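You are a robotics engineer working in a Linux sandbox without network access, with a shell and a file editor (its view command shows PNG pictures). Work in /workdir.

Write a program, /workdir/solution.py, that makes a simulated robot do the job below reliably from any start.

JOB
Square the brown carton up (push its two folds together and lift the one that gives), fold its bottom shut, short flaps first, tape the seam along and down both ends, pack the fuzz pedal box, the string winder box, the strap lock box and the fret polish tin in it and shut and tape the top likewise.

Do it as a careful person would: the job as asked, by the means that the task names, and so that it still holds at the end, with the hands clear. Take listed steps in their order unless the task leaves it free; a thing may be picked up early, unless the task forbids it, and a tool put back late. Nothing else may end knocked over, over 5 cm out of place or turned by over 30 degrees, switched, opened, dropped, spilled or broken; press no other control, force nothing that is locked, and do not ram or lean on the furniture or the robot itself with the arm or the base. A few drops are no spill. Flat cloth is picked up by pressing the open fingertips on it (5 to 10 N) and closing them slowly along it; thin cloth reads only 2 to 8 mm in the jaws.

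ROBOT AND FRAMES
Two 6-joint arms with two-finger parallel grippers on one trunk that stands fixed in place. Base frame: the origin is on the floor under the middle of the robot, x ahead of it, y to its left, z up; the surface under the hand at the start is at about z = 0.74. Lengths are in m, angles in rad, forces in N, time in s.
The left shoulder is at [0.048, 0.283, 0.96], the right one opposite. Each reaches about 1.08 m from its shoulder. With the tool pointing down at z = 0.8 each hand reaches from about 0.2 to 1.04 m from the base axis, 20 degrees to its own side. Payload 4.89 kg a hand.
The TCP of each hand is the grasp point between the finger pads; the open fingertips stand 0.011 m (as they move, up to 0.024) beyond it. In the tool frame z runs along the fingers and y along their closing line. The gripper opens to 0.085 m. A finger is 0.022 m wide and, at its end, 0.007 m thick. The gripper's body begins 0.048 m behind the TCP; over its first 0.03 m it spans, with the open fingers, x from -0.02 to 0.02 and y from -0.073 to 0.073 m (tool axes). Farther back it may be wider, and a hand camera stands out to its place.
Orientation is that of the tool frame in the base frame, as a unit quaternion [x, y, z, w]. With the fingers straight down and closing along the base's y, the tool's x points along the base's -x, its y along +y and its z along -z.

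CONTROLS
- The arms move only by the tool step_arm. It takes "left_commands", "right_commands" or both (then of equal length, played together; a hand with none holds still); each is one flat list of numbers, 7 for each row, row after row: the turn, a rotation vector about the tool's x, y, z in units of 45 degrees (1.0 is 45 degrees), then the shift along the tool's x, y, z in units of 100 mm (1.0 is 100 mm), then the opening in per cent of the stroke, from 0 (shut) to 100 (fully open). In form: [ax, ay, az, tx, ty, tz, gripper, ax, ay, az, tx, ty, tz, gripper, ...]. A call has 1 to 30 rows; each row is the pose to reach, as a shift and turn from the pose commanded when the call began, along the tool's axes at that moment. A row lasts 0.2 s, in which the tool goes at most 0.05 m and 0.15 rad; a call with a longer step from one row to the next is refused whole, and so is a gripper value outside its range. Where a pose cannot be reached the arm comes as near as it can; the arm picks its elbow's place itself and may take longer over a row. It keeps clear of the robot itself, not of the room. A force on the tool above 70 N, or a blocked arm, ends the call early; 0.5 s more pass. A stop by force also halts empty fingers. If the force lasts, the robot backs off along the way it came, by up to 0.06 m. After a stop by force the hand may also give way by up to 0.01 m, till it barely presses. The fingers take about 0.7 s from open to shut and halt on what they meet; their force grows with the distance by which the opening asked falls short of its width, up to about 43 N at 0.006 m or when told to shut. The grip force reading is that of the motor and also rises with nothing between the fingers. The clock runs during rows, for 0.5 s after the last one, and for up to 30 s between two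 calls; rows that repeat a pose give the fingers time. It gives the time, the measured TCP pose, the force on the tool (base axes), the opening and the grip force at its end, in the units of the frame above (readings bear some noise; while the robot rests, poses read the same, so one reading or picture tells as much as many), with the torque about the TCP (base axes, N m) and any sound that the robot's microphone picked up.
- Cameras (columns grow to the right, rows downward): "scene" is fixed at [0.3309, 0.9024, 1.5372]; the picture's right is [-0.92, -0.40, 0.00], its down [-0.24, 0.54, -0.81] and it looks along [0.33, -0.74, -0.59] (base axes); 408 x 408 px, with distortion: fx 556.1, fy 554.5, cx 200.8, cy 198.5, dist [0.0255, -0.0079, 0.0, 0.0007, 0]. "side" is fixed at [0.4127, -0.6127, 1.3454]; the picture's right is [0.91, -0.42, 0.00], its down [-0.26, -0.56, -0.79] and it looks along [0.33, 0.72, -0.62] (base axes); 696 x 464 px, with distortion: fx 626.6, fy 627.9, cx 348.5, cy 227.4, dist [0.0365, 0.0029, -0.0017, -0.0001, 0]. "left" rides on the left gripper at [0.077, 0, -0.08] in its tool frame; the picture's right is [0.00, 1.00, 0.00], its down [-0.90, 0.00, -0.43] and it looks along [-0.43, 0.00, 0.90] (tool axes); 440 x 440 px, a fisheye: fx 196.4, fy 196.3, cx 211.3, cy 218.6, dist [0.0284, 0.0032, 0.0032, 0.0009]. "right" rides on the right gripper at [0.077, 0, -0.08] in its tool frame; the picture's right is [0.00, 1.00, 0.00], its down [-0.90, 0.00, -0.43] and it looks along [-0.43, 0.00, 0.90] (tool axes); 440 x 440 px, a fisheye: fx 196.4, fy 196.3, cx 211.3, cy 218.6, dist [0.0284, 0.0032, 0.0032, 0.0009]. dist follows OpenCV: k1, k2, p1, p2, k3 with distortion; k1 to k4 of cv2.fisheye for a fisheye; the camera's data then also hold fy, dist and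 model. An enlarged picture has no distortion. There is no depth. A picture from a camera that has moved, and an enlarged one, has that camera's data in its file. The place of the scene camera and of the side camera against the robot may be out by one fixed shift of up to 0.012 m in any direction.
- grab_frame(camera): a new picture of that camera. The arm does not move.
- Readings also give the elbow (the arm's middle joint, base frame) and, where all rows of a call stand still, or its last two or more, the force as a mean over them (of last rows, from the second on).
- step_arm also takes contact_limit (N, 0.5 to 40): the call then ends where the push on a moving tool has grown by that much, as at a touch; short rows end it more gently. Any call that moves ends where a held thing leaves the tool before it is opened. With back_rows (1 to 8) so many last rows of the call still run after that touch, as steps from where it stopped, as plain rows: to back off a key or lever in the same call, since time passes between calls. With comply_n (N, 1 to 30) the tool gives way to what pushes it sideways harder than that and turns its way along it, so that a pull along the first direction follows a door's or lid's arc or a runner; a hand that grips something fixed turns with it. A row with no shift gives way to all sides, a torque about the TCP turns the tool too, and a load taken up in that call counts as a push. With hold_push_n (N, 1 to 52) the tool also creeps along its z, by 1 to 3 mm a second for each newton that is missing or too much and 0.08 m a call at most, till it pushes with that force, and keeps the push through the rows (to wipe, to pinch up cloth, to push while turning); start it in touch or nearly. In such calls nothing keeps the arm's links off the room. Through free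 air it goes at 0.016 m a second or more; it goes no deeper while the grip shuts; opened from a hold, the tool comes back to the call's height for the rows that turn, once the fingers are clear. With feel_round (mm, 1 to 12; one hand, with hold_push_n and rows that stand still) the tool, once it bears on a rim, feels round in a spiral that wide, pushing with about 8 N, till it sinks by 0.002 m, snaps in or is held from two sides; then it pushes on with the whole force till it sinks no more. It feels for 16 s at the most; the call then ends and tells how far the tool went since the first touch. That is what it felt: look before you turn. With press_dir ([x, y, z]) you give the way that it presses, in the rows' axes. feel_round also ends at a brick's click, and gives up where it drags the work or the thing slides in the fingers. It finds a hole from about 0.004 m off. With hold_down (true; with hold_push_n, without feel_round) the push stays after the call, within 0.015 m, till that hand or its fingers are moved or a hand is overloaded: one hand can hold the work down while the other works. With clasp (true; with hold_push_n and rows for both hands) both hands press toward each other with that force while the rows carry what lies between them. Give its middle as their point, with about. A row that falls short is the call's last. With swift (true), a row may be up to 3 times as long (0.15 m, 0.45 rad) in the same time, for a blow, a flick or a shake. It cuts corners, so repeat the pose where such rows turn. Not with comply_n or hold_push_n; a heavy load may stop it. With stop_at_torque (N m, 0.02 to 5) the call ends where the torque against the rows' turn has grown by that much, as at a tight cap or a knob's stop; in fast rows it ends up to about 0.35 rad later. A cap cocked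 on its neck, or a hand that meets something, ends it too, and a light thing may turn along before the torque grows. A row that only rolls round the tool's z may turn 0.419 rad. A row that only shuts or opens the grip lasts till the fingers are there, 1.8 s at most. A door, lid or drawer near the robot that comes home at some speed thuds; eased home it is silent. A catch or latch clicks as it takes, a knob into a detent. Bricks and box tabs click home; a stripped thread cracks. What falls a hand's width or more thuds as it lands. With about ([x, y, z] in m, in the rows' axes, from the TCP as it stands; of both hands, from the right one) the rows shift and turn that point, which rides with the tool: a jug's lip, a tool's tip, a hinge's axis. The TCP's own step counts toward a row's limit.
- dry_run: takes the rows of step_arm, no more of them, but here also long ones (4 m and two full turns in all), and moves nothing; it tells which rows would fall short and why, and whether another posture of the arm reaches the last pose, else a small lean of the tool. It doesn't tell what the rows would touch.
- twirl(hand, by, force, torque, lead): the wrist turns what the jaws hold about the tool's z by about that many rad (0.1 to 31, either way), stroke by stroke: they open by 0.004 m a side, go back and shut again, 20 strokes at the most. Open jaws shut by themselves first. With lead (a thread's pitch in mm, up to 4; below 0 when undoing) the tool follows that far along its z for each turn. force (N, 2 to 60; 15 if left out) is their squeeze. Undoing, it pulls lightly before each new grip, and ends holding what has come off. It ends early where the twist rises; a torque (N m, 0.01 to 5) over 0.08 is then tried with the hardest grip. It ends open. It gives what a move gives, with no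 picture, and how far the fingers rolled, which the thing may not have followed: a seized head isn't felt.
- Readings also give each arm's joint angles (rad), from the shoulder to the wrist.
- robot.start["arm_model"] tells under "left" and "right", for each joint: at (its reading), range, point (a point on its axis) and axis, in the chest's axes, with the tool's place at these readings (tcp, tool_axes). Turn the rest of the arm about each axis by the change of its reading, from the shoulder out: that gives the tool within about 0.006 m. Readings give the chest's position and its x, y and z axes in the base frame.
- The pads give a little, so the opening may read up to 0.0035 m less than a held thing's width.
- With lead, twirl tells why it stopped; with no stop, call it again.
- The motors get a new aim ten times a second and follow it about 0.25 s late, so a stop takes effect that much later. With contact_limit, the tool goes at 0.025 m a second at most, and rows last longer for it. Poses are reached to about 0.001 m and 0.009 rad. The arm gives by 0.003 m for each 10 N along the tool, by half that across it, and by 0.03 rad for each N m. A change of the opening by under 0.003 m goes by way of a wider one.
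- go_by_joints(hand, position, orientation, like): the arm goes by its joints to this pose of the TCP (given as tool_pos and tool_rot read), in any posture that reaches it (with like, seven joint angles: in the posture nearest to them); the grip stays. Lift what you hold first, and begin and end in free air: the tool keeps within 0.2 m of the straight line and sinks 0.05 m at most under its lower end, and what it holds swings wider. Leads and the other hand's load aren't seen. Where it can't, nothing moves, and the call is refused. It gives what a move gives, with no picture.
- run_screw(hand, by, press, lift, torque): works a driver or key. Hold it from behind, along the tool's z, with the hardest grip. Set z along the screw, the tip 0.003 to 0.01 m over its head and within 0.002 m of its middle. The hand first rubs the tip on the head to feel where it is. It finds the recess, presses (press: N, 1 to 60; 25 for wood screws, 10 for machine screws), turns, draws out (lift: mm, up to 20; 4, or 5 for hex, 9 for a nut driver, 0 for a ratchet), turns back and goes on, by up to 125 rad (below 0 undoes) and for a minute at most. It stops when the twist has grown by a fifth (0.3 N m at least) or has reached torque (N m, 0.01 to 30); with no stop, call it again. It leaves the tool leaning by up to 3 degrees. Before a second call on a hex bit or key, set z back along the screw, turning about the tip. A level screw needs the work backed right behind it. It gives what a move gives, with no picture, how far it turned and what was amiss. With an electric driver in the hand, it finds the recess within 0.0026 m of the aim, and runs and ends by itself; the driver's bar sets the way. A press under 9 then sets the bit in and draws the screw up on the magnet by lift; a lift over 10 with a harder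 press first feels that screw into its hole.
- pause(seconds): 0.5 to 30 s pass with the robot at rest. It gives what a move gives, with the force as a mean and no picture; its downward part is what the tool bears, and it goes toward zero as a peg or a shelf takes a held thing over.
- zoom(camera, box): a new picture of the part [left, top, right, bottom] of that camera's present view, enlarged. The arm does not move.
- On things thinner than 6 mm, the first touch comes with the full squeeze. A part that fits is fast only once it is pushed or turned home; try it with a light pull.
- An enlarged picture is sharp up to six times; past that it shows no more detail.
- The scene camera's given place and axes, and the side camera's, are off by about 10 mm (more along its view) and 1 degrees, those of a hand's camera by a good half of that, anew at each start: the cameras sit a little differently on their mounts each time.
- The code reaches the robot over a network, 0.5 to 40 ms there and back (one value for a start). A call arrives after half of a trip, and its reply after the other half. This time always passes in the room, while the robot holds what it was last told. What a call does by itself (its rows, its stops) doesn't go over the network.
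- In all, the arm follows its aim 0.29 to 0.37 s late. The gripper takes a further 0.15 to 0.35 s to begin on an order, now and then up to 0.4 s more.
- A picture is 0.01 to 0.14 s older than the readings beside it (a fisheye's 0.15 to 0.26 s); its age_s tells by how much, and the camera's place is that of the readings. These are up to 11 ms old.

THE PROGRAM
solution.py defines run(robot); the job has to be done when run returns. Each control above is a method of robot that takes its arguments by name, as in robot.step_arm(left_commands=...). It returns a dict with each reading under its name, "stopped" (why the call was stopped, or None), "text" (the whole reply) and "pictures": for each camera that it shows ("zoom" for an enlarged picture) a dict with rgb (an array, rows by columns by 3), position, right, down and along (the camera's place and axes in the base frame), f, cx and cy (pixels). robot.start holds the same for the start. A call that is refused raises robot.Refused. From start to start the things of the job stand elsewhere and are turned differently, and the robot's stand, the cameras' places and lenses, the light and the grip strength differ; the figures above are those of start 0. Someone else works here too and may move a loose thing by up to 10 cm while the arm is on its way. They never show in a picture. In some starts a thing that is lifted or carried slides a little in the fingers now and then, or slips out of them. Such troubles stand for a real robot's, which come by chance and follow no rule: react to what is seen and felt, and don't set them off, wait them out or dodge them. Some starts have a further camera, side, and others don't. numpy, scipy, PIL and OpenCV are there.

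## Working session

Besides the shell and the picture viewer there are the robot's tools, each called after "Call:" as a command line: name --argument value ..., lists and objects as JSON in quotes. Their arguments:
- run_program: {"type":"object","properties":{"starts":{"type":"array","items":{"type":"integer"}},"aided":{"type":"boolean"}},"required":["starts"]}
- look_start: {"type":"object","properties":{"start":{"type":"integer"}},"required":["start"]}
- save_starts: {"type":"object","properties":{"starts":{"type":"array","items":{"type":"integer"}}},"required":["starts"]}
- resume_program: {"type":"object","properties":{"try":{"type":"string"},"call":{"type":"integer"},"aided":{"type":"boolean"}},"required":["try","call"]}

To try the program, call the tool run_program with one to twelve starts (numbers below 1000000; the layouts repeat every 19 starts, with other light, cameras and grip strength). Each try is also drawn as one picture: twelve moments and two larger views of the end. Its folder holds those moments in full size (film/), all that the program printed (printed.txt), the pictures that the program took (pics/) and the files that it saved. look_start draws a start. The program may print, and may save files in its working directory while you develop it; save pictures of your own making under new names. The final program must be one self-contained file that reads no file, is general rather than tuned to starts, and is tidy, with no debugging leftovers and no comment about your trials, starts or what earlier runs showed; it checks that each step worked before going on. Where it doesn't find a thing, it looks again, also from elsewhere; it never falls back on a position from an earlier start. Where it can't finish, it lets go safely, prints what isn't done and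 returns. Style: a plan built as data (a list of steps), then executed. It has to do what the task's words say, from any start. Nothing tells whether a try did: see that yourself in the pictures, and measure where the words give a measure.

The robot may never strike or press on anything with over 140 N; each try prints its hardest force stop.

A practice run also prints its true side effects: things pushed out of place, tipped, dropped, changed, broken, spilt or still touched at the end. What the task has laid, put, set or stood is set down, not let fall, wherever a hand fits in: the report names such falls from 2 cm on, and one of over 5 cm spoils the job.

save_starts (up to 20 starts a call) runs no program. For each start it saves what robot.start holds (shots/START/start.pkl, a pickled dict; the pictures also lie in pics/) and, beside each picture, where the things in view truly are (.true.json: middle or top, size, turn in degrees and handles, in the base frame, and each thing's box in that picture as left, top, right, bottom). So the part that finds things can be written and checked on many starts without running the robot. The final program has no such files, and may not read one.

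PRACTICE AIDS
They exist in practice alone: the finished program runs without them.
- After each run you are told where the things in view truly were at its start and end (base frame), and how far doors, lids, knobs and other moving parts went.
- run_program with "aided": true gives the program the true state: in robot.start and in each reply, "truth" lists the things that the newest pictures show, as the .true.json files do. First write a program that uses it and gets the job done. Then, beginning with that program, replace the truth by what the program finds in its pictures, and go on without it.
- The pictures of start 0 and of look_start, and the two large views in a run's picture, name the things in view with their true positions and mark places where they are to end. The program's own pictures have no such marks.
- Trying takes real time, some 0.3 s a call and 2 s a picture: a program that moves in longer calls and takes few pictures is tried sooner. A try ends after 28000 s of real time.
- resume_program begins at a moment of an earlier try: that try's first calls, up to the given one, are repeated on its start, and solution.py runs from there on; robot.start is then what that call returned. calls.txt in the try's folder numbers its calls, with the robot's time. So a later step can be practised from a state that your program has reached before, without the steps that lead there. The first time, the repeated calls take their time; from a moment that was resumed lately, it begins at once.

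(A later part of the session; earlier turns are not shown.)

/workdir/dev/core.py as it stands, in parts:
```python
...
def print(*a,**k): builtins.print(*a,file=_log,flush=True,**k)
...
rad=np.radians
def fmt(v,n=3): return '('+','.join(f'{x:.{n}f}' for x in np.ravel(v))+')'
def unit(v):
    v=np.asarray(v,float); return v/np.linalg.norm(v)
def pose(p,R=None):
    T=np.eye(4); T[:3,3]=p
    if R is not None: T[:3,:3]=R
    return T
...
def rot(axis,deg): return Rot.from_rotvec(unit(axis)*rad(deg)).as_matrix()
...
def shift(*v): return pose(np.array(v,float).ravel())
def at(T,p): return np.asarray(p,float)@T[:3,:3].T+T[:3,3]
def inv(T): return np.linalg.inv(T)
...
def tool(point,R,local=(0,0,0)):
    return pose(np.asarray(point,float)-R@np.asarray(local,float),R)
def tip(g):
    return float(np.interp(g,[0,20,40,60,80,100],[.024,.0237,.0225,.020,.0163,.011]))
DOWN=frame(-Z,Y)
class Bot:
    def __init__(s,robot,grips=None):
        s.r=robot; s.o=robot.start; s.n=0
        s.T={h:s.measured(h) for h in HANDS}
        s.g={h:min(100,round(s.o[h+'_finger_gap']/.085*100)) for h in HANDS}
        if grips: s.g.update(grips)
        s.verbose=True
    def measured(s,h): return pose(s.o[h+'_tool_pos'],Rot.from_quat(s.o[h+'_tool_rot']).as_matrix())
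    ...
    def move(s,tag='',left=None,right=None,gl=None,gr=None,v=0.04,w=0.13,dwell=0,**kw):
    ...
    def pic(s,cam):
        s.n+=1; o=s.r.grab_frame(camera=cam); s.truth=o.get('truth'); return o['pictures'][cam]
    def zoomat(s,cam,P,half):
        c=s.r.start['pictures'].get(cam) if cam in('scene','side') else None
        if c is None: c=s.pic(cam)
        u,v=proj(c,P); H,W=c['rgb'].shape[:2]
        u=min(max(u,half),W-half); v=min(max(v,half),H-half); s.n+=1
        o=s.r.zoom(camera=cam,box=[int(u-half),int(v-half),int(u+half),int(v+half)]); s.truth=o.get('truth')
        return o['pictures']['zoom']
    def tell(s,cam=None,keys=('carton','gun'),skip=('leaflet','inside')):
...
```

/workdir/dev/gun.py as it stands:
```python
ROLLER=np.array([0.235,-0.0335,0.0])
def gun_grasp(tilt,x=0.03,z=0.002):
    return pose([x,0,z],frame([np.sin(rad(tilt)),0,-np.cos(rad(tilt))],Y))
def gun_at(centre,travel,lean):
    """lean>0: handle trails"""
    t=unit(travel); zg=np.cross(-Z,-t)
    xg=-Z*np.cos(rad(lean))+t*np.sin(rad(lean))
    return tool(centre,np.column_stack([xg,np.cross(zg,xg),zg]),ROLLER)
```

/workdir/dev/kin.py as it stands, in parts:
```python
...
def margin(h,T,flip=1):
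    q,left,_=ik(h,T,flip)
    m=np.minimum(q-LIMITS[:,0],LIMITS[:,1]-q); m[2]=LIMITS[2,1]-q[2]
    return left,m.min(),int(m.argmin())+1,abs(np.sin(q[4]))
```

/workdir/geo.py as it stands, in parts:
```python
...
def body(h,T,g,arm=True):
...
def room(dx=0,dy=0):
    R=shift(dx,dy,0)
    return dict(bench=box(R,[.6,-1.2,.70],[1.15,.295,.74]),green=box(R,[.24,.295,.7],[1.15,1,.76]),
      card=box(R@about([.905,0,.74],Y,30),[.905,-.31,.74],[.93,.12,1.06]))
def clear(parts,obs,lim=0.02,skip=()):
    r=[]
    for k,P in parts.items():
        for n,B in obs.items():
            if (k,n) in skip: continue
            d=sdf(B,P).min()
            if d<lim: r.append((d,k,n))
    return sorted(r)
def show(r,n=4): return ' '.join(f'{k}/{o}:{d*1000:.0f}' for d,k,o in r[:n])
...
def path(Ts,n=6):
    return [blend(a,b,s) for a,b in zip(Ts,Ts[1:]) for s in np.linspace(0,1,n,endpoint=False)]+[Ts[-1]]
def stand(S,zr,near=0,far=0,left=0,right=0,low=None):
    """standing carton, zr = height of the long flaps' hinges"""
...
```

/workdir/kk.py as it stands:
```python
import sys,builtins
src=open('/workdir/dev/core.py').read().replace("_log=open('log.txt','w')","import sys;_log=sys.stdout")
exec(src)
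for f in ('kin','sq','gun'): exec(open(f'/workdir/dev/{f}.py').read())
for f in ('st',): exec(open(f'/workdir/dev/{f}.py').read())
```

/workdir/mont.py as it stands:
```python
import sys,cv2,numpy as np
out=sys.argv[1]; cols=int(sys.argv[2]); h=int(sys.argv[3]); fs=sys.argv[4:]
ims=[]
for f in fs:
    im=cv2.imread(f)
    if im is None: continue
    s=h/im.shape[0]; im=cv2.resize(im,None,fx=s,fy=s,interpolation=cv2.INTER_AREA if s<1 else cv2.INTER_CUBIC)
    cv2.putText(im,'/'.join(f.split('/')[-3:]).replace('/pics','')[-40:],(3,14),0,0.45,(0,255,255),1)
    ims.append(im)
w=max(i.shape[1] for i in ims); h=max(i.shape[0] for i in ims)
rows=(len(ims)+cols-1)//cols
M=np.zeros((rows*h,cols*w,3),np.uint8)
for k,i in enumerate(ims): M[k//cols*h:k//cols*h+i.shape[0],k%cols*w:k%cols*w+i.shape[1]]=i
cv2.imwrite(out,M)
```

View /workdir/v/a.png

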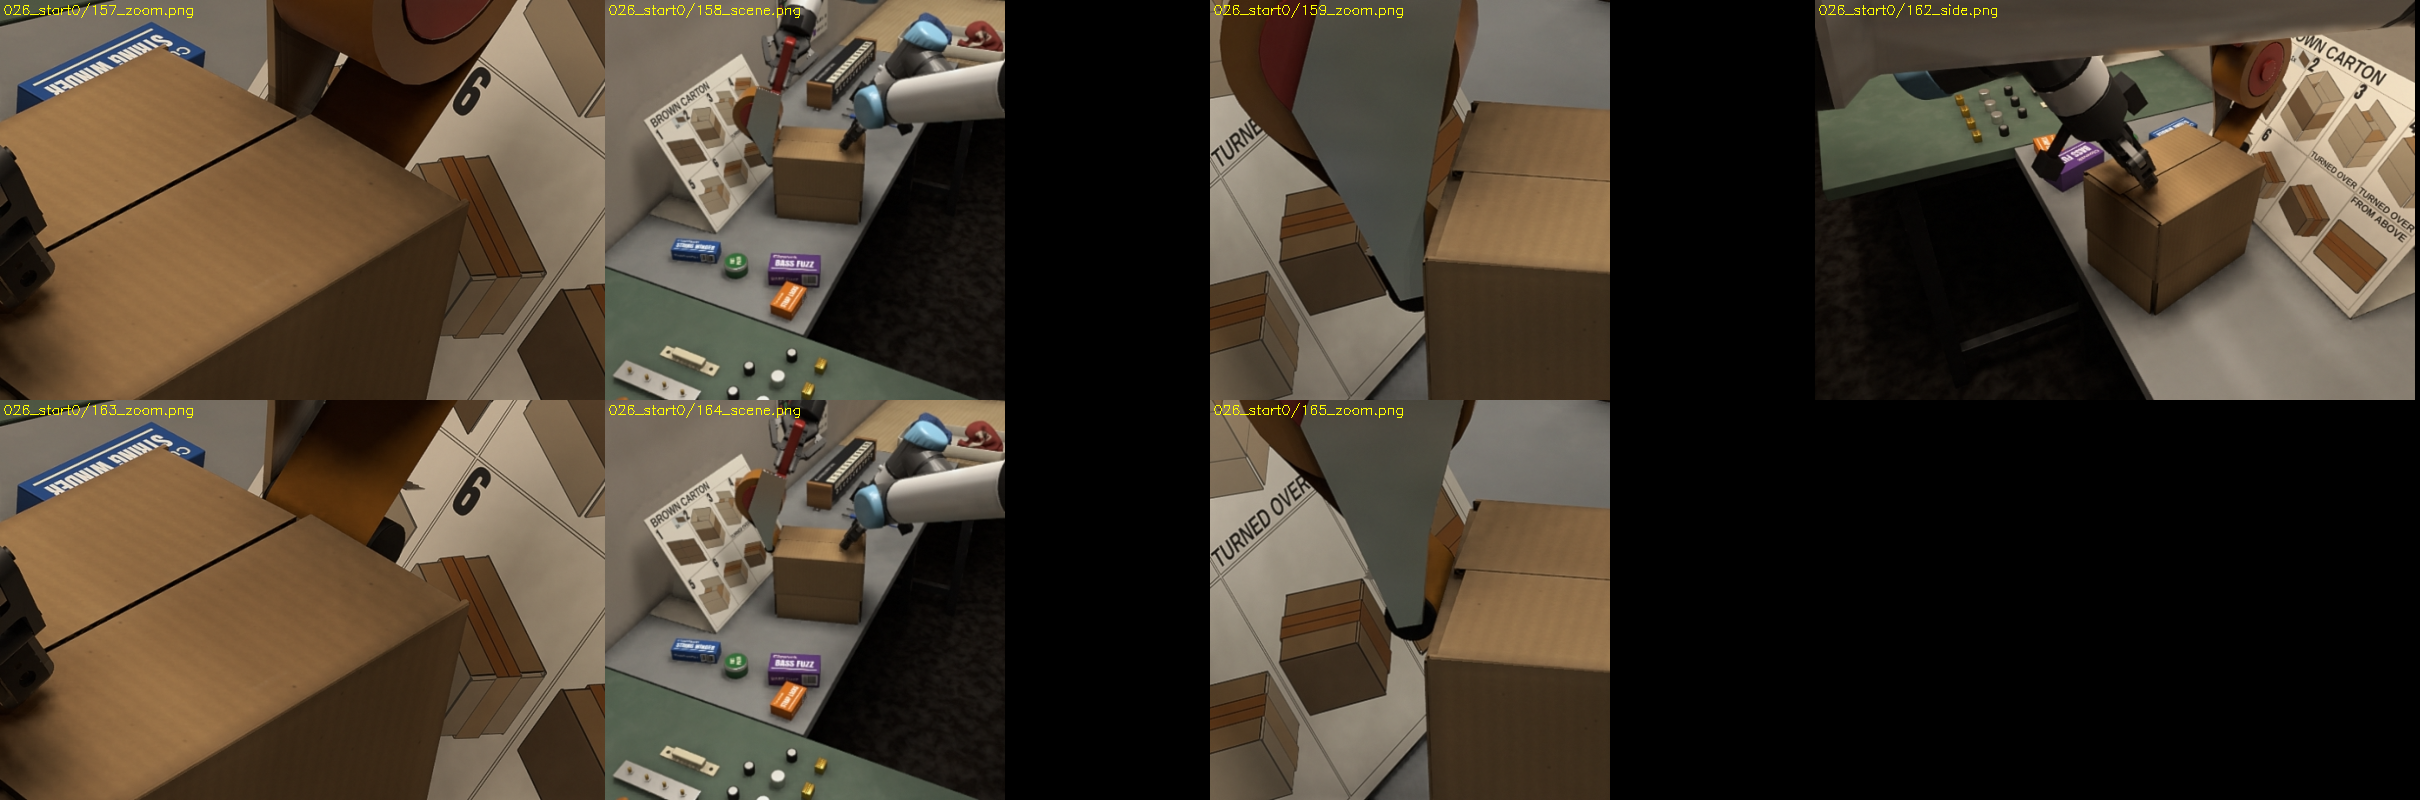

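```bash
cd /workdir; ls runs/026_start0/pics; python3 mont.py v/a.png 3 600 $(ls runs/026_start0/pics/*zoom.png | head -2) runs/026_start0/pics/*right.png; cat runs/026_start0/printed.txt; grep -n "\[{" runs/026_start0/log.txt
```

```text
146_left.json
146_left.png
149_side.json
149_side.png
150_zoom.json
150_zoom.png
151_scene.json
151_scene.png
152_zoom.json
152_zoom.png
153_right.json
153_right.png
156_side.json
156_side.png
157_zoom.json
157_zoom.png
158_scene.json
158_scene.png
159_zoom.json
159_zoom.png
162_side.json
162_side.png
163_zoom.json
163_zoom.png
164_scene.json
164_scene.png
165_zoom.json
165_zoom.png
34:[{'name': 'red tape gun', 'centre': [0.842, -0.067, 1.055], 'size': [0.307, 0.125, 0.058], 'yaw': 16.0, 'tilt': 90, 'foot_top_z': [0.889, 1.22], 'handles': [[0.795, -0.08, 1.136]]}]
```

View /workdir/v/a.png

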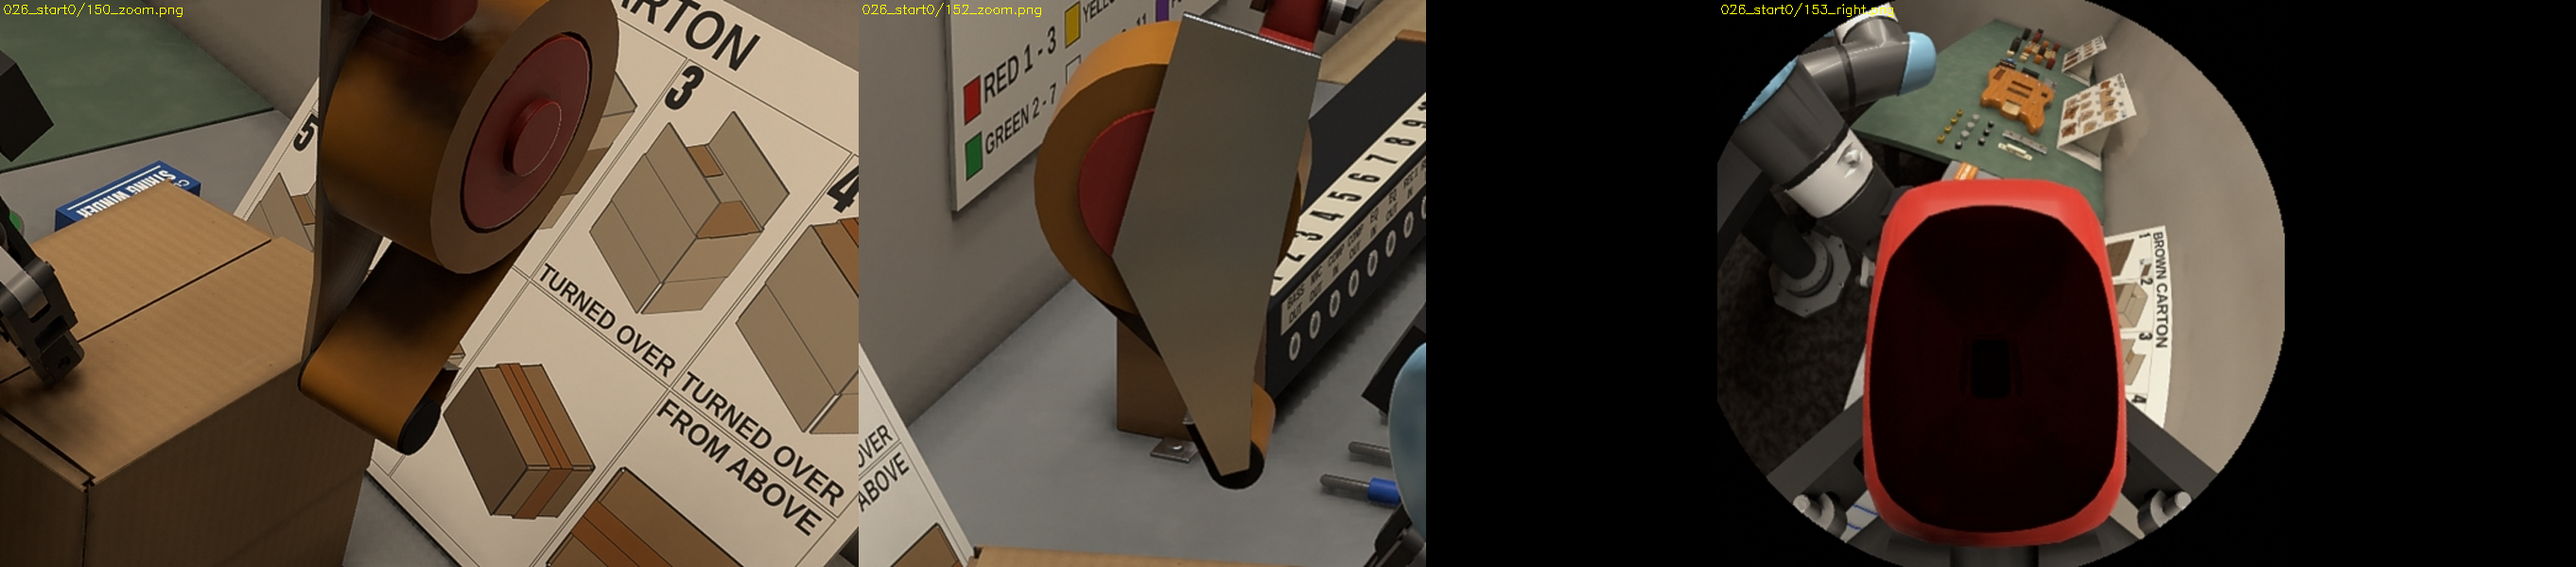

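```bash
cd /workdir; python3 - <<'EOF'
s=open('dev/core.py').read()
s=s.replace("""        c=s.r.start['pictures'].get(cam) if cam in('scene','side') else None
        if c is None: c=s.pic(cam)""","""        c=s.cams.get(cam) or (s.r.start['pictures'].get(cam) if cam in('scene','side') else None)
        if c is None: c=s.pic(cam)
        if cam in('scene','side'): s.cams[cam]=c""").replace("s.verbose=True","s.verbose=True; s.cams={}")
open('dev/core.py','w').write(s)
EOF
cat > lg <<'EOF'
#!/bin/bash
# lg [npics] [cols] [height]: log of the last run and a montage of its last pictures (G=glob)
cd /workdir; d=$(ls -d runs/* | tail -1); echo $d $(tail -1 $d/calls.txt); cut -c1-${W:-200} $d/log.txt | sed 's/red tape gun.*//' | grep -vE "${V:-^$}"
[ -n "$1" ] && python3 mont.py v/a.png ${2:-4} ${3:-320} $(ls $d/pics/*.png | grep -E "${G:-.}" | tail -$1); true
EOF
cat > dev/e9.py <<'EOF'
def run(robot):
    b=Bot(robot,dict(left=40,right=0))
    S=pose([.733,-.099,.74],rot(Z,16)); H=gun_grasp(45); top=.174
    K=lambda x,z,lean: S@gun_at([x,0,z],-X,lean)@H
    b.move('press',left=shift(0,0,-.005)@b.T['left'])
    for x,z,l in((.114,top+.002,-20),(.111,top+.01,-20),(.102,top+.013,-20),(.085,top+.011,-15),(.065,top+.011,-10),(.04,top+.011,-5),(.02,top+.011,0)):
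        b.move('go',right=K(x,z,l),v=.005,dwell=2)
    b.tell()
    b.zoomat('side',at(S,[.06,0,top]),80); b.zoomat('scene',at(S,[.08,0,top]),40)
EOF
./mk dev/sq.py dev/st.py dev/gun.py dev/e9.py
```

```text
(no output)
```

Call:
resume_program --try "026_start0" --call 128 --aided true

```text
start 0: the program ran to its end; ended at 284 s after 12 calls; force stops 0; side effects: gear carton back bottom is still touched; gear carton front bottom is still touched; carton gun is still touched; picture: runs/027_start0/film.png
truly, at the start (base frame, m): brown carton middle [0.763, -0.03, 0.742], turned -90.0 degrees; fuzz pedal box middle [0.68, 0.146, 0.761], turned -159.0 degrees; brown carton inside top [0.718, -0.03, 0.813], turned -90.0 degrees; string winder box middle [0.904, 0.191, 0.755], turned -164.0 degrees; strap lock box middle [0.656, 0.241, 0.753], turned -92.0 degrees; fret polish tin middle [0.8, 0.198, 0.755], turned -60.0 degrees; bridge saddle middle [0.54, 0.355, 0.749], turned -90.0 degrees; brown carton back bottom flap middle [0.677, -0.17, 0.751], turned to 0.0 degrees (shut 90.0, open 0.0); bass knob middle [0.596, 0.355, 0.749], turned -90.0 degrees; brown carton right bottom flap middle [0.681, -0.2, 0.744], turned to -0.0 degrees (shut 90.0, open 0.0); brown carton back wall middle [0.763, -0.17, 0.751], turned to 178.0 degrees (shut 90.0, open 0.0); brown carton right wall middle [0.763, -0.2, 0.744], turned to 2.0 degrees (shut 90.0, open 0.0); bridge saddle middle [0.54, 0.41, 0.749], turned -90.0 degrees; bridge thumb nut middle [0.596, 0.41, 0.75], turned -90.0 degrees; bass knob middle [0.652, 0.41, 0.749], turned -90.0 degrees; red tape gun middle [0.809, -0.373, 0.769], turned 5.0 degrees
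truly, at the end (base frame, m): brown carton middle [0.71, -0.031, 0.861], turned -164.0 degrees; fuzz pedal box middle [0.678, 0.165, 0.761], turned -160.0 degrees; brown carton inside top [0.73, -0.1, 0.906], turned -164.0 degrees; string winder box middle [0.904, 0.191, 0.755], turned -164.0 degrees; strap lock box middle [0.656, 0.241, 0.753], turned -92.0 degrees; fret polish tin middle [0.8, 0.198, 0.755], turned -60.0 degrees; brown carton right bottom flap middle [0.668, -0.115, 0.908], turned to 90.0 degrees (shut 90.0, open 0.0); brown carton front bottom flap middle [0.72, -0.065, 0.912], turned to 90.3 degrees (shut 90.0, open 0.0); brown carton right wall middle [0.635, -0.127, 0.861], turned to 92.4 degrees (shut 90.0, open 0.0); brown carton back bottom flap middle [0.745, -0.133, 0.912], turned to 90.3 degrees (shut 90.0, open 0.0); red tape gun middle [0.799, -0.08, 1.066], turned -139.0 degrees; brown carton back wall middle [0.755, -0.167, 0.861], turned to 87.6 degrees (shut 90.0, open 0.0); brown carton left bottom flap middle [0.797, -0.083, 0.908], turned to 90.0 degrees (shut 90.0, open 0.0); brown carton right top flap middle [0.634, -0.126, 0.779], turned to 0.0 degrees (shut 90.0, open 0.0); brown carton left wall middle [0.831, -0.072, 0.861], turned to 92.4 degrees (shut 90.0, open 0.0); brown carton front top flap middle [0.711, -0.031, 0.775], turned to 0.1 degrees (shut 90.0, open 0.0)
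truly, parts that move: brown carton back bottom flap turns from 90 (shut) to 0 (open) degrees: 0 at the start, 0 to 90.3 on the way, 90.3 at the end; brown carton right bottom flap turns from 90 (shut) to 0 (open) degrees: -0 at the start, -0 to 90 on the way, 90 at the end; brown carton back wall turns from 90 (shut) to 0 (open) degrees: 178 at the start, 87.6 to 178 on the way, 87.6 at the end; brown carton right wall turns from 90 (shut) to 0 (open) degrees: 2 at the start, 2 to 92.4 on the way, 92.4 at the end; brown carton front bottom flap turns from 90 (shut) to 0 (open) degrees: 90.3 at the start, 88 to 90.3 on the way, 90.3 at the end; brown carton left bottom flap turns from 90 (shut) to 0 (open) degrees: 90 at the start, 89.6 to 90 on the way, 90 at the end; brown carton right top flap turns from 90 (shut) to 0 (open) degrees: 0 at the start, 0 to 0 on the way, 0 at the end; brown carton left wall turns from 90 (shut) to 0 (open) degrees: 92.3 at the start, 92.3 to 92.4 on the way, 92.4 at the end
```

```bash
cd /workdir; G=zoom ./lg 2 2 500
```

```text
runs/027_start0 140 283.5 s zoom
[1] press  l:(665,-110,939) e2.9/0.3 F(-1.5,-1.9,11.8) M(0.03,0.02,-0.02) g34
    >> heard: rip
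[2] go  r:(806,-81,1120) e0.6/0.5 F(1.8,0.7,-2.3) M(0.04,-0.24,0.03) g22
[3] go  r:(803,-81,1128) e0.6/1.3 F(-0.2,0.0,-4.4) M(-0.11,0.16,0.02) g22
[4] go  r:(793,-84,1130) e1.7/1.2 F(-0.3,0.4,-4.2) M(-0.08,0.18,0.01) g22
[5] go  r:(794,-84,1132) e1.9/0.8 F(-0.0,0.1,-1.8) M(0.04,0.09,0.01) g22
[6] go  r:(792,-85,1133) e1.5/0.8 F(0.1,-0.5,-0.3) M(0.00,0.07,0.00) g22
    >> heard: rip
[7] go  r:(786,-86,1133) e0.9/1.0 F(0.0,-0.1,-3.0) M(-0.05,0.10,0.00) g22
[8] go  r:(784,-86,1130) e0.7/1.0 F(-0.6,-0.2,-3.5) M(-0.02,0.06,0.00) g22
   TRUTH C@[0.71, -0.031, 0.861],y-164.0,t90 babo=90 baW=88 frbo=90 frto=0 lebo=90 leW=92 ribo=90 rito=0 riW=92 
```

View /workdir/v/a.png

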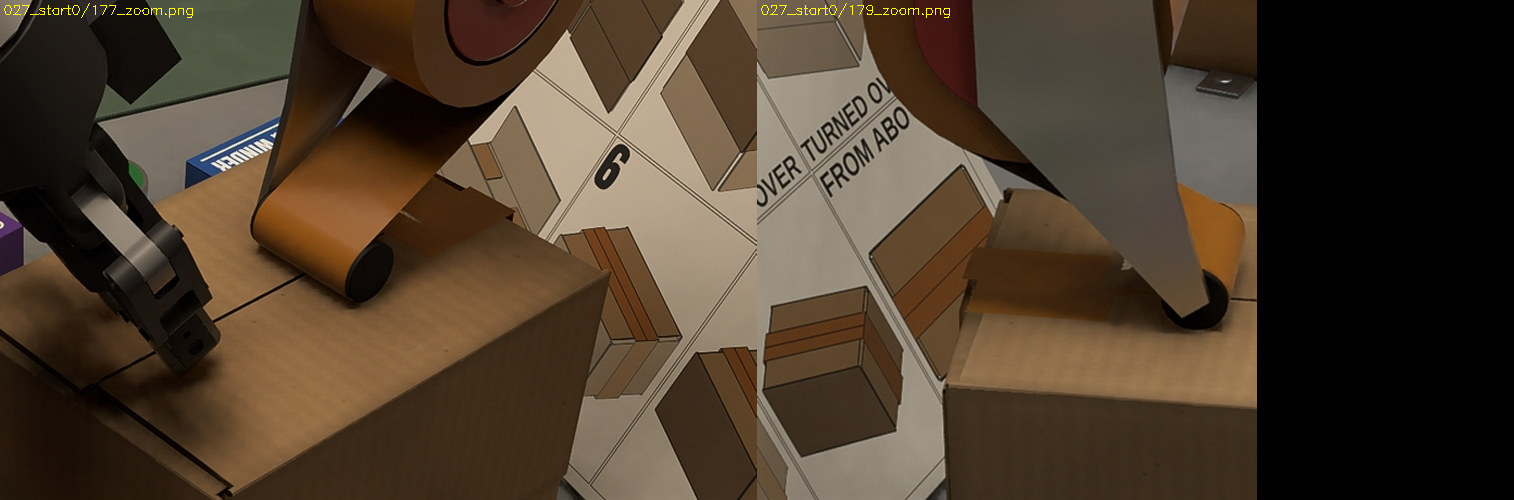

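```bash
cd /workdir; cat > dev/e9.py <<'EOF'
def run(robot):
    b=Bot(robot,dict(left=40,right=0))
    S=pose([.733,-.099,.74],rot(Z,16)); H=gun_grasp(45); top=.174
    K=lambda x,z,lean: S@gun_at([x,0,z],-X,lean)@H
    def look(x,z=top): b.zoomat('side',at(S,[x,0,z]),90); b.zoomat('scene',at(S,[x,0,z]),45)
    b.move('press',right=K(.02,top+.008,0),dwell=3); look(.03)
    b.move('go',right=K(-.015,top+.008,0),v=.005,dwell=2); look(.0)
    side=lambda dz: S@tool([0,.052,top+dz],rot(X,-35)@rot(Z,-90)@DOWN,[.011,0,tip(0)])
    b.move('off',left=shift(-.01,0,.03)@b.T['left'],dwell=4);b.tell()
    b.move('round',left=[shift(-.04,.1,.03)@b.T['left'],side(.03),side(.008)],gl=0)
    b.move('touch',left=side(-.012),v=.002,contact_limit=8);b.tell()
    for x,z,l in((-.05,top+.008,-5),(-.09,top+.008,-15)):
        b.move('go',right=K(x,z,l),v=.005,dwell=2)
    b.tell(); look(-.03)
EOF
./mk dev/sq.py dev/st.py dev/gun.py dev/e9.py
```

```text
(no output)
```

Call:
resume_program --try "027_start0" --call 140 --aided true

```text
start 0: the program ran to its end; ended at 302 s after 15 calls; force stops 0; side effects: gear carton front bottom is still touched; carton gun is still touched; picture: runs/028_start0/film.png
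truly, at the start (base frame, m): brown carton middle [0.763, -0.03, 0.742], turned -90.0 degrees; fuzz pedal box middle [0.68, 0.146, 0.761], turned -159.0 degrees; brown carton inside top [0.718, -0.03, 0.813], turned -90.0 degrees; string winder box middle [0.904, 0.191, 0.755], turned -164.0 degrees; strap lock box middle [0.656, 0.241, 0.753], turned -92.0 degrees; fret polish tin middle [0.8, 0.198, 0.755], turned -60.0 degrees; bridge saddle middle [0.54, 0.355, 0.749], turned -90.0 degrees; brown carton back bottom flap middle [0.677, -0.17, 0.751], turned to 0.0 degrees (shut 90.0, open 0.0); bass knob middle [0.596, 0.355, 0.749], turned -90.0 degrees; brown carton right bottom flap middle [0.681, -0.2, 0.744], turned to -0.0 degrees (shut 90.0, open 0.0); brown carton back wall middle [0.763, -0.17, 0.751], turned to 178.0 degrees (shut 90.0, open 0.0); brown carton right wall middle [0.763, -0.2, 0.744], turned to 2.0 degrees (shut 90.0, open 0.0); bridge saddle middle [0.54, 0.41, 0.749], turned -90.0 degrees; bridge thumb nut middle [0.596, 0.41, 0.75], turned -90.0 degrees; bass knob middle [0.652, 0.41, 0.749], turned -90.0 degrees; red tape gun middle [0.809, -0.373, 0.769], turned 5.0 degrees
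truly, at the end (base frame, m): brown carton middle [0.711, -0.031, 0.861], turned -164.0 degrees; fuzz pedal box middle [0.678, 0.165, 0.761], turned -160.0 degrees; brown carton inside top [0.73, -0.1, 0.906], turned -164.0 degrees; string winder box middle [0.904, 0.191, 0.755], turned -164.0 degrees; strap lock box middle [0.656, 0.241, 0.753], turned -92.0 degrees; fret polish tin middle [0.8, 0.198, 0.755], turned -60.0 degrees; brown carton front bottom flap middle [0.72, -0.065, 0.912], turned to 90.3 degrees (shut 90.0, open 0.0); red tape gun middle [0.658, -0.121, 1.075], turned 15.0 degrees; brown carton right bottom flap middle [0.668, -0.115, 0.908], turned to 90.0 degrees (shut 90.0, open 0.0); brown carton back bottom flap middle [0.745, -0.133, 0.912], turned to 90.3 degrees (shut 90.0, open 0.0); brown carton right wall middle [0.635, -0.127, 0.861], turned to 92.4 degrees (shut 90.0, open 0.0); brown carton left wall middle [0.831, -0.072, 0.861], turned to 92.4 degrees (shut 90.0, open 0.0); brown carton back wall middle [0.755, -0.168, 0.861], turned to 87.6 degrees (shut 90.0, open 0.0); brown carton front top flap middle [0.711, -0.031, 0.775], turned to -0.1 degrees (shut 90.0, open 0.0); brown carton right top flap middle [0.635, -0.126, 0.779], turned to 0.0 degrees (shut 90.0, open 0.0); brown carton left top flap middle [0.831, -0.072, 0.779], turned to -0.0 degrees (shut 90.0, open 0.0)
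truly, parts that move: brown carton back bottom flap turns from 90 (shut) to 0 (open) degrees: 0 at the start, 0 to 90.3 on the way, 90.3 at the end; brown carton right bottom flap turns from 90 (shut) to 0 (open) degrees: -0 at the start, -0 to 90 on the way, 90 at the end; brown carton back wall turns from 90 (shut) to 0 (open) degrees: 178 at the start, 87.6 to 178 on the way, 87.6 at the end; brown carton right wall turns from 90 (shut) to 0 (open) degrees: 2 at the start, 2 to 92.4 on the way, 92.4 at the end; brown carton front bottom flap turns from 90 (shut) to 0 (open) degrees: 88 at the start, 88 to 90.3 on the way, 90.3 at the end; brown carton left bottom flap turns from 90 (shut) to 0 (open) degrees: 89.6 at the start, 89.6 to 90 on the way, 90 at the end; brown carton right top flap turns from 90 (shut) to 0 (open) degrees: 0 at the start, 0 to 0 on the way, 0 at the end; brown carton left wall turns from 90 (shut) to 0 (open) degrees: 92.4 at the start, 92.4 to 92.4 on the way, 92.4 at the end
```

```bash
cd /workdir; G=zoom ./lg 6 3 420
```

```text
runs/028_start0 155 302.4 s zoom
[1] press  r:(784,-86,1130) e3.1/0.6 F(-0.1,-0.5,4.4) M(-0.16,0.42,0.01) g22
    >> heard: rip
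[6] go  r:(751,-96,1130) e3.4/0.2 F(1.1,0.5,4.6) M(0.01,0.14,-0.01) g22
    >> heard: rip
[9] off  l:(656,-110,965) e3.9/0.4 F(-0.3,0.2,0.1) M(0.00,0.00,0.01) g34
   TRUTH C@[0.71, -0.03, 0.861],y-164.0,t90 babo=90 baW=88 frbo=90 frto=0 lebo=90 leW=92 ribo=90 rito=0 riW=92 
[10] round  l:(717,-43,943) e4.9/0.5 F(-0.1,0.3,-0.7) M(0.02,-0.03,0.04) g0
[11] touch  l:(717,-45,940) e11.5/0.4 F(-1.0,0.2,1.3) M(0.01,0.01,0.02) g0
    >> stopped in row 6 (left hand): the force on the tool changed by as much as was asked; the commanded pose now lies on the row's line, as far along as the tool got
   TRUTH C@[0.711, -0.031, 0.861],y-164.0,t90 babo=90 baW=88 frbo=90 frto=-0 lebo=90 leW=92 ribo=90 rito=0 riW=92 
[12] go  r:(700,-112,1132) e3.6/0.4 F(0.0,0.0,-3.2) M(-0.02,0.11,0.01) g22
    >> heard: rip
[13] go  r:(627,-133,1132) e3.9/0.5 F(-0.3,0.0,-3.8) M(-0.04,0.18,0.02) g22
    >> heard: rip
   TRUTH C@[0.711, -0.031, 0.861],y-164.0,t90 babo=90 baW=88 frbo=90 frto=-0 lebo=90 leW=92 ribo=90 rito=0 riW=92 
```

View /workdir/v/a.png

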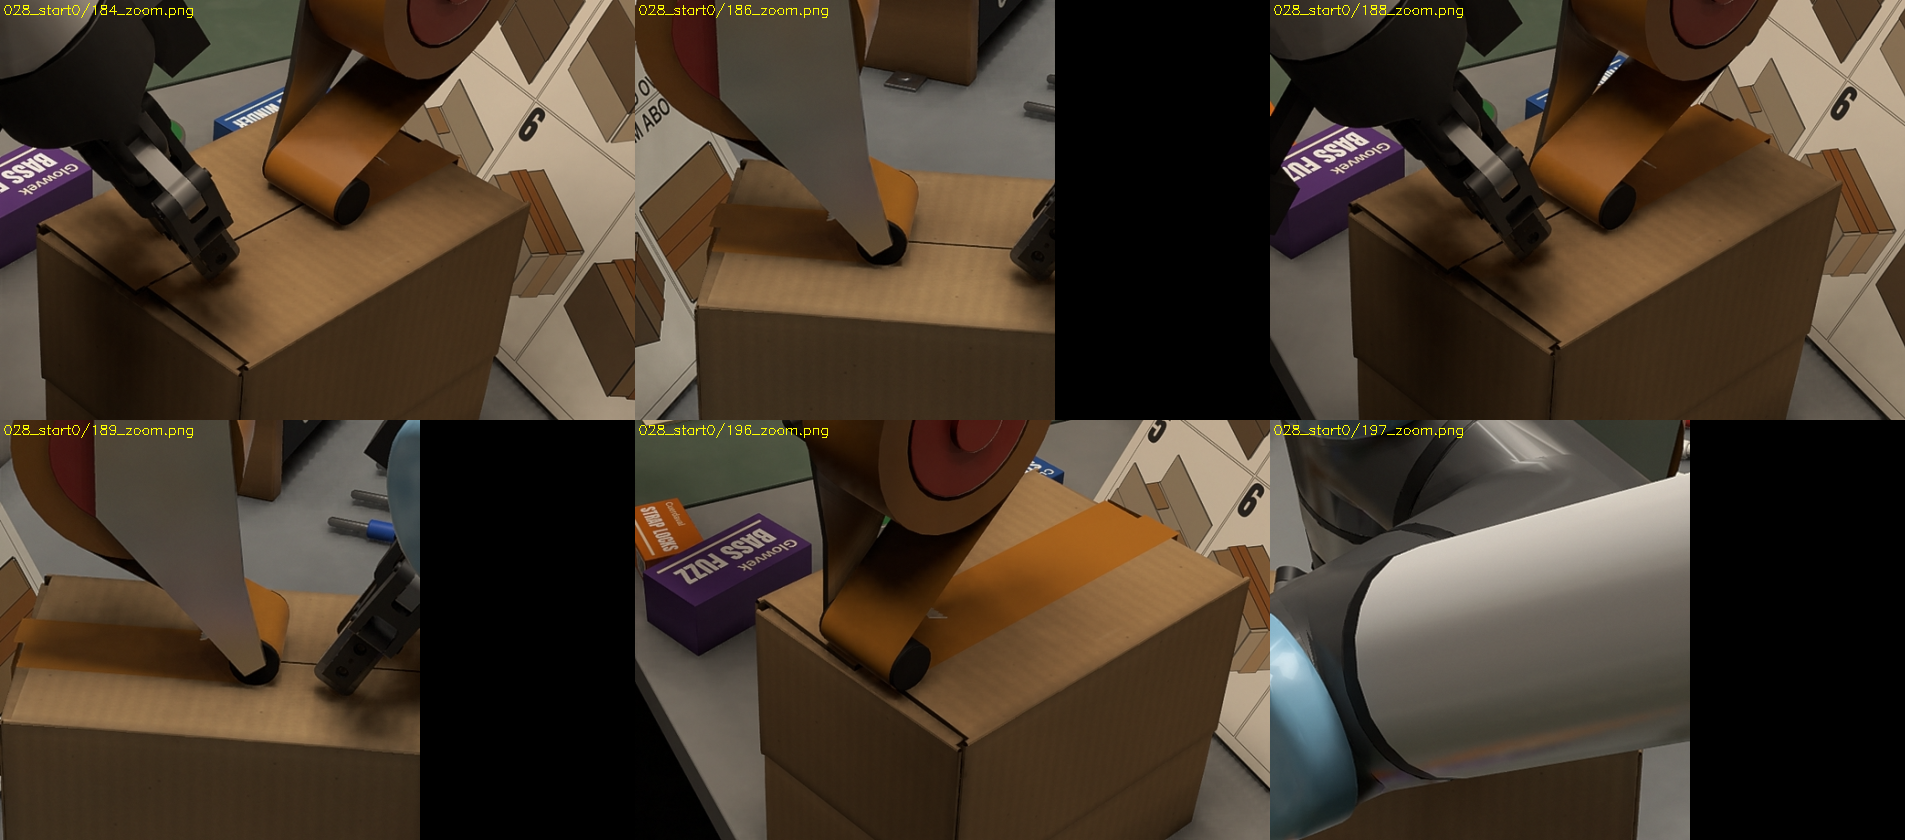

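```bash
cd /workdir; cat > dev/e9.py <<'EOF'
def run(robot):
    b=Bot(robot,dict(left=0,right=0))
    S=pose([.733,-.099,.74],rot(Z,16)); H=gun_grasp(45); top=.174
    K=lambda x,z,lean: S@gun_at([x,0,z],-X,lean)@H
    def look(x,z=top): b.zoomat('side',at(S,[x,0,z]),70)
    b.move('hold',left=shift(0,0,-.005)@b.T['left'],dwell=2)
    for x,z,l in((-.1,top+.009,-30),(-.112,top+.004,-45),(-.117,top-.008,-55)):
        b.move('go',right=K(x,z,l),v=.005,dwell=2)
    b.move('touch',right=K(-.105,top-.012,-55),v=.002,contact_limit=2)
    x0=at(inv(S)@b.T['right']@inv(H),ROLLER); print('roller',fmt(x0,4)); look(-.1)
    for z in (.03,.05):
        b.move('down',right=K(x0[0]+.002,top-z,-55),v=.005,dwell=2)
    look(-.1); b.tell()
    for l in (48,42,38,34,30):
        a=rad(l); out=max(0,.0256*np.cos(a)-.0118*np.sin(a)-.012)
        b.move(f'tilt {l}',right=K(x0[0]+.002-out,top-.05,-l),w=.04,dwell=2)
    look(-.1); b.tell()
    b.move('away',right=K(x0[0]-.04,top-.05,-30),v=.005,dwell=2); look(-.1)
    b.move('away',right=K(x0[0]-.08,top+.05,-30),v=.01,dwell=2); look(-.1)
EOF
./mk dev/sq.py dev/st.py dev/gun.py dev/e9.py
```

```text
(no output)
```

Call:
resume_program --try "028_start0" --call 155 --aided true

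```text
start 0: the program ran to its end; ended at 334 s after 20 calls; force stops 0; side effects: gear carton front bottom is still touched; carton gun is still touched; picture: runs/029_start0/film.png
truly, at the start (base frame, m): brown carton middle [0.763, -0.03, 0.742], turned -90.0 degrees; fuzz pedal box middle [0.68, 0.146, 0.761], turned -159.0 degrees; brown carton inside top [0.718, -0.03, 0.813], turned -90.0 degrees; string winder box middle [0.904, 0.191, 0.755], turned -164.0 degrees; strap lock box middle [0.656, 0.241, 0.753], turned -92.0 degrees; fret polish tin middle [0.8, 0.198, 0.755], turned -60.0 degrees; bridge saddle middle [0.54, 0.355, 0.749], turned -90.0 degrees; brown carton back bottom flap middle [0.677, -0.17, 0.751], turned to 0.0 degrees (shut 90.0, open 0.0); bass knob middle [0.596, 0.355, 0.749], turned -90.0 degrees; brown carton right bottom flap middle [0.681, -0.2, 0.744], turned to -0.0 degrees (shut 90.0, open 0.0); brown carton back wall middle [0.763, -0.17, 0.751], turned to 178.0 degrees (shut 90.0, open 0.0); brown carton right wall middle [0.763, -0.2, 0.744], turned to 2.0 degrees (shut 90.0, open 0.0); bridge saddle middle [0.54, 0.41, 0.749], turned -90.0 degrees; bridge thumb nut middle [0.596, 0.41, 0.75], turned -90.0 degrees; bass knob middle [0.652, 0.41, 0.749], turned -90.0 degrees; red tape gun middle [0.809, -0.373, 0.769], turned 5.0 degrees
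truly, at the end (base frame, m): brown carton middle [0.714, -0.03, 0.861], turned -163.0 degrees; fuzz pedal box middle [0.678, 0.165, 0.761], turned -160.0 degrees; brown carton inside top [0.735, -0.099, 0.906], turned -163.0 degrees; string winder box middle [0.904, 0.191, 0.755], turned -164.0 degrees; strap lock box middle [0.656, 0.241, 0.753], turned -92.0 degrees; fret polish tin middle [0.8, 0.198, 0.755], turned -60.0 degrees; brown carton front bottom flap middle [0.725, -0.064, 0.912], turned to 90.2 degrees (shut 90.0, open 0.0); brown carton right bottom flap middle [0.674, -0.116, 0.908], turned to 89.9 degrees (shut 90.0, open 0.0); red tape gun middle [0.518, -0.159, 1.112], turned 16.0 degrees; brown carton back bottom flap middle [0.751, -0.132, 0.912], turned to 90.0 degrees (shut 90.0, open 0.0); brown carton right wall middle [0.641, -0.128, 0.861], turned to 92.4 degrees (shut 90.0, open 0.0); brown carton left wall middle [0.836, -0.069, 0.861], turned to 92.4 degrees (shut 90.0, open 0.0); brown carton back wall middle [0.762, -0.166, 0.861], turned to 87.6 degrees (shut 90.0, open 0.0); brown carton front top flap middle [0.714, -0.03, 0.775], turned to 0.1 degrees (shut 90.0, open 0.0); brown carton right top flap middle [0.641, -0.128, 0.779], turned to 0.0 degrees (shut 90.0, open 0.0); brown carton left top flap middle [0.836, -0.069, 0.779], turned to -0.0 degrees (shut 90.0, open 0.0)
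truly, parts that move: brown carton back bottom flap turns from 90 (shut) to 0 (open) degrees: 0 at the start, 0 to 90.3 on the way, 90 at the end; brown carton right bottom flap turns from 90 (shut) to 0 (open) degrees: -0 at the start, -0 to 90 on the way, 89.9 at the end; brown carton back wall turns from 90 (shut) to 0 (open) degrees: 178 at the start, 87.6 to 178 on the way, 87.6 at the end; brown carton right wall turns from 90 (shut) to 0 (open) degrees: 2 at the start, 2 to 92.4 on the way, 92.4 at the end; brown carton front bottom flap turns from 90 (shut) to 0 (open) degrees: 90.3 at the start, 90.2 to 90.3 on the way, 90.2 at the end; brown carton left bottom flap turns from 90 (shut) to 0 (open) degrees: 90 at the start, 89.9 to 90 on the way, 89.9 at the end; brown carton right top flap turns from 90 (shut) to 0 (open) degrees: 0 at the start, 0 to 0 on the way, 0 at the end; brown carton left wall turns from 90 (shut) to 0 (open) degrees: 92.4 at the start, 92.4 to 92.4 on the way, 92.4 at the end
```

```bash
cd /workdir; G=zoom ./lg 5 5 380
```

```text
runs/029_start0 175 333.9 s zoom
[1] hold  l:(717,-45,939) e4.5/0.3 F(-3.5,-0.3,10.6) M(-0.07,0.09,-0.03) g0
[2] go  r:(567,-150,1118) e1.1/1.1 F(0.3,0.2,3.4) M(0.18,-0.31,0.00) g22
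    >> heard: rip
[3] go  r:(509,-165,1085) e1.4/0.3 F(-0.8,-0.0,-3.2) M(-0.08,0.27,0.00) g22
[4] go  r:(479,-173,1050) e1.7/0.5 F(-0.3,-0.2,-3.7) M(-0.12,0.32,-0.01) g22
    >> heard: rip
[5] touch  r:(481,-172,1049) e9.3/0.6 F(-0.7,-0.4,-3.8) M(-0.16,0.44,0.01) g22
    >> stopped in row 4 (right hand): the force on the tool changed by as much as was asked; the commanded pose now lies on the row's line, as far along as the tool got
roller (-0.1149,0.0010,0.1630)
[8] down  r:(481,-174,1029) e1.2/0.3 F(-1.0,-0.5,-4.2) M(-0.18,0.43,0.00) g22
[9] down  r:(481,-174,1010) e1.5/0.4 F(-0.8,-0.4,-4.2) M(-0.15,0.48,0.00) g22
   TRUTH C@[0.713, -0.03, 0.861],y-164.0,t90 babo=90 baW=88 frbo=90 frto=0 lebo=90 leW=92 ribo=90 rito=0 riW=92 
[11] tilt 48  r:(499,-168,1026) e0.8/0.5 F(-1.2,-0.4,-4.0) M(-0.19,0.54,-0.02) g22
[12] tilt 42  r:(516,-162,1041) e2.5/0.7 F(-0.9,-0.3,-4.3) M(-0.18,0.55,0.05) g22
[13] tilt 38  r:(527,-161,1047) e1.4/0.7 F(-1.3,-0.3,-4.1) M(-0.19,0.50,0.01) g22
    >> heard: snap
[14] tilt 34  r:(538,-157,1053) e0.6/0.7 F(-1.2,-0.4,-3.7) M(-0.15,0.48,0.02) g22
[15] tilt 30  r:(549,-154,1059) e1.2/0.7 F(-0.8,-0.5,-3.8) M(-0.09,0.37,0.02) g22
   TRUTH C@[0.714, -0.03, 0.861],y-163.0,t90 babo=90 baW=88 frbo=90 frto=0 lebo=90 leW=92 ribo=90 rito=0 riW=92 
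[17] away  r:(514,-165,1059) e1.3/0.6 F(0.2,0.1,-4.1) M(-0.04,0.26,0.01) g22
[19] away  r:(474,-174,1158) e1.5/0.6 F(-0.4,-0.1,-4.2) M(-0.08,0.24,0.03) g22
```

View /workdir/v/a.png

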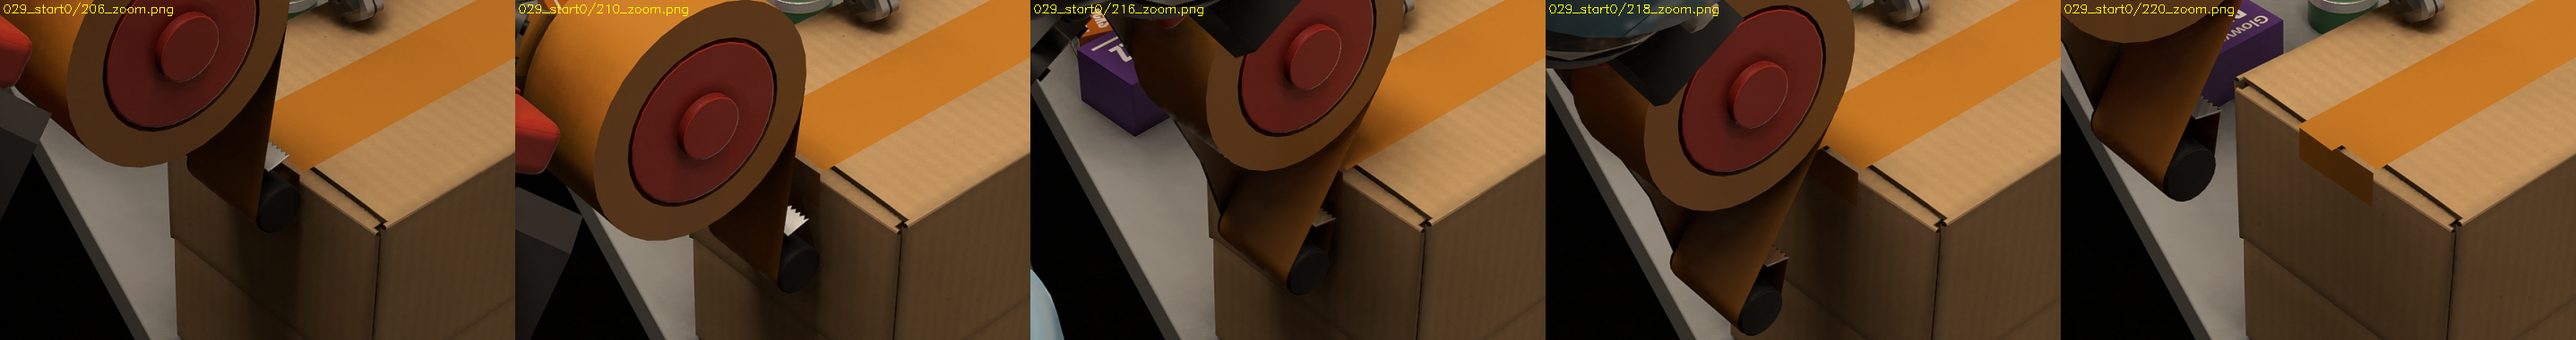

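```bash
cd /workdir; cat >> dev/core.py <<'EOF'
CAM=pose([.077,0,-.08],np.column_stack([[0,1,0],[-.903,0,-.429],[-.429,0,.903]]))
def view(eye,target,side):
    """TCP pose that puts the hand camera at eye, looking at target, with the tool's y near side"""
    z=unit(np.subtract(target,eye)); x=unit(np.array(side,float)-z*(z@np.array(side,float)))
    U,_,V=np.linalg.svd(CAM[:3,:3]); return pose(eye,np.column_stack([x,np.cross(z,x),z]))@inv(pose(CAM[:3,3],U@V))
EOF
cat > dev/e9.py <<'EOF'
def run(robot):
    b=Bot(robot,dict(left=0,right=0))
    S=pose([.737,-.098,.74],rot(Z,17)); top=.174
    b.move('away',right=shift(0,-.25,0)@b.T['right'],left=shift(0,.05,.1)@b.T['left'])
    b.zoomat('side',at(S,[-.05,0,top-.03]),90)
    T=view(at(S,[.21,.14,top+.06]),at(S,[.1,0,top-.03]),[1,-.8,0]); print(fmt(T[:3,3]),margin('left',T))
    b.move('look',left=[shift(0,.05,.1)@T,T],gl=100,dwell=3); b.zoomat('left',at(S,[.1,0,top-.03]),80)
EOF
cat > /tmp/c.py <<'EOF'
import sys; sys.path.insert(0,'/workdir')
from geo import *
S=pose([.737,-.098,.74],rot(Z,17)); top=.174
for side in([1,-.8,0],[-1,.8,0]):
  T=view(at(S,[.21,.14,top+.06]),at(S,[.1,0,top-.03]),side); print(fmt(T[:3,3]),fmt(T[:3,2]),margin('left',T),show(clear(body('left',T,100),{**room(),**stand(S,.172,90,90,90,90)})))
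EOF
python3 /tmp/c.py
```

```text
(0.853,-0.003,0.958) (-0.165,-0.595,-0.787) (np.float64(0.023915710772542176), np.float64(0.8675287579615398), 2, np.float64(0.7890828099032138)) 
(0.873,0.023,0.895) (-0.416,-0.909,-0.028) (np.float64(-0.09805078630156205), np.float64(0.4300675311920812), 2, np.float64(0.3739716019158932)) link/card:20
```

```bash
cd /workdir; ./mk dev/kin.py dev/sq.py dev/st.py dev/gun.py dev/e9.py
```

```text
(no output)
```

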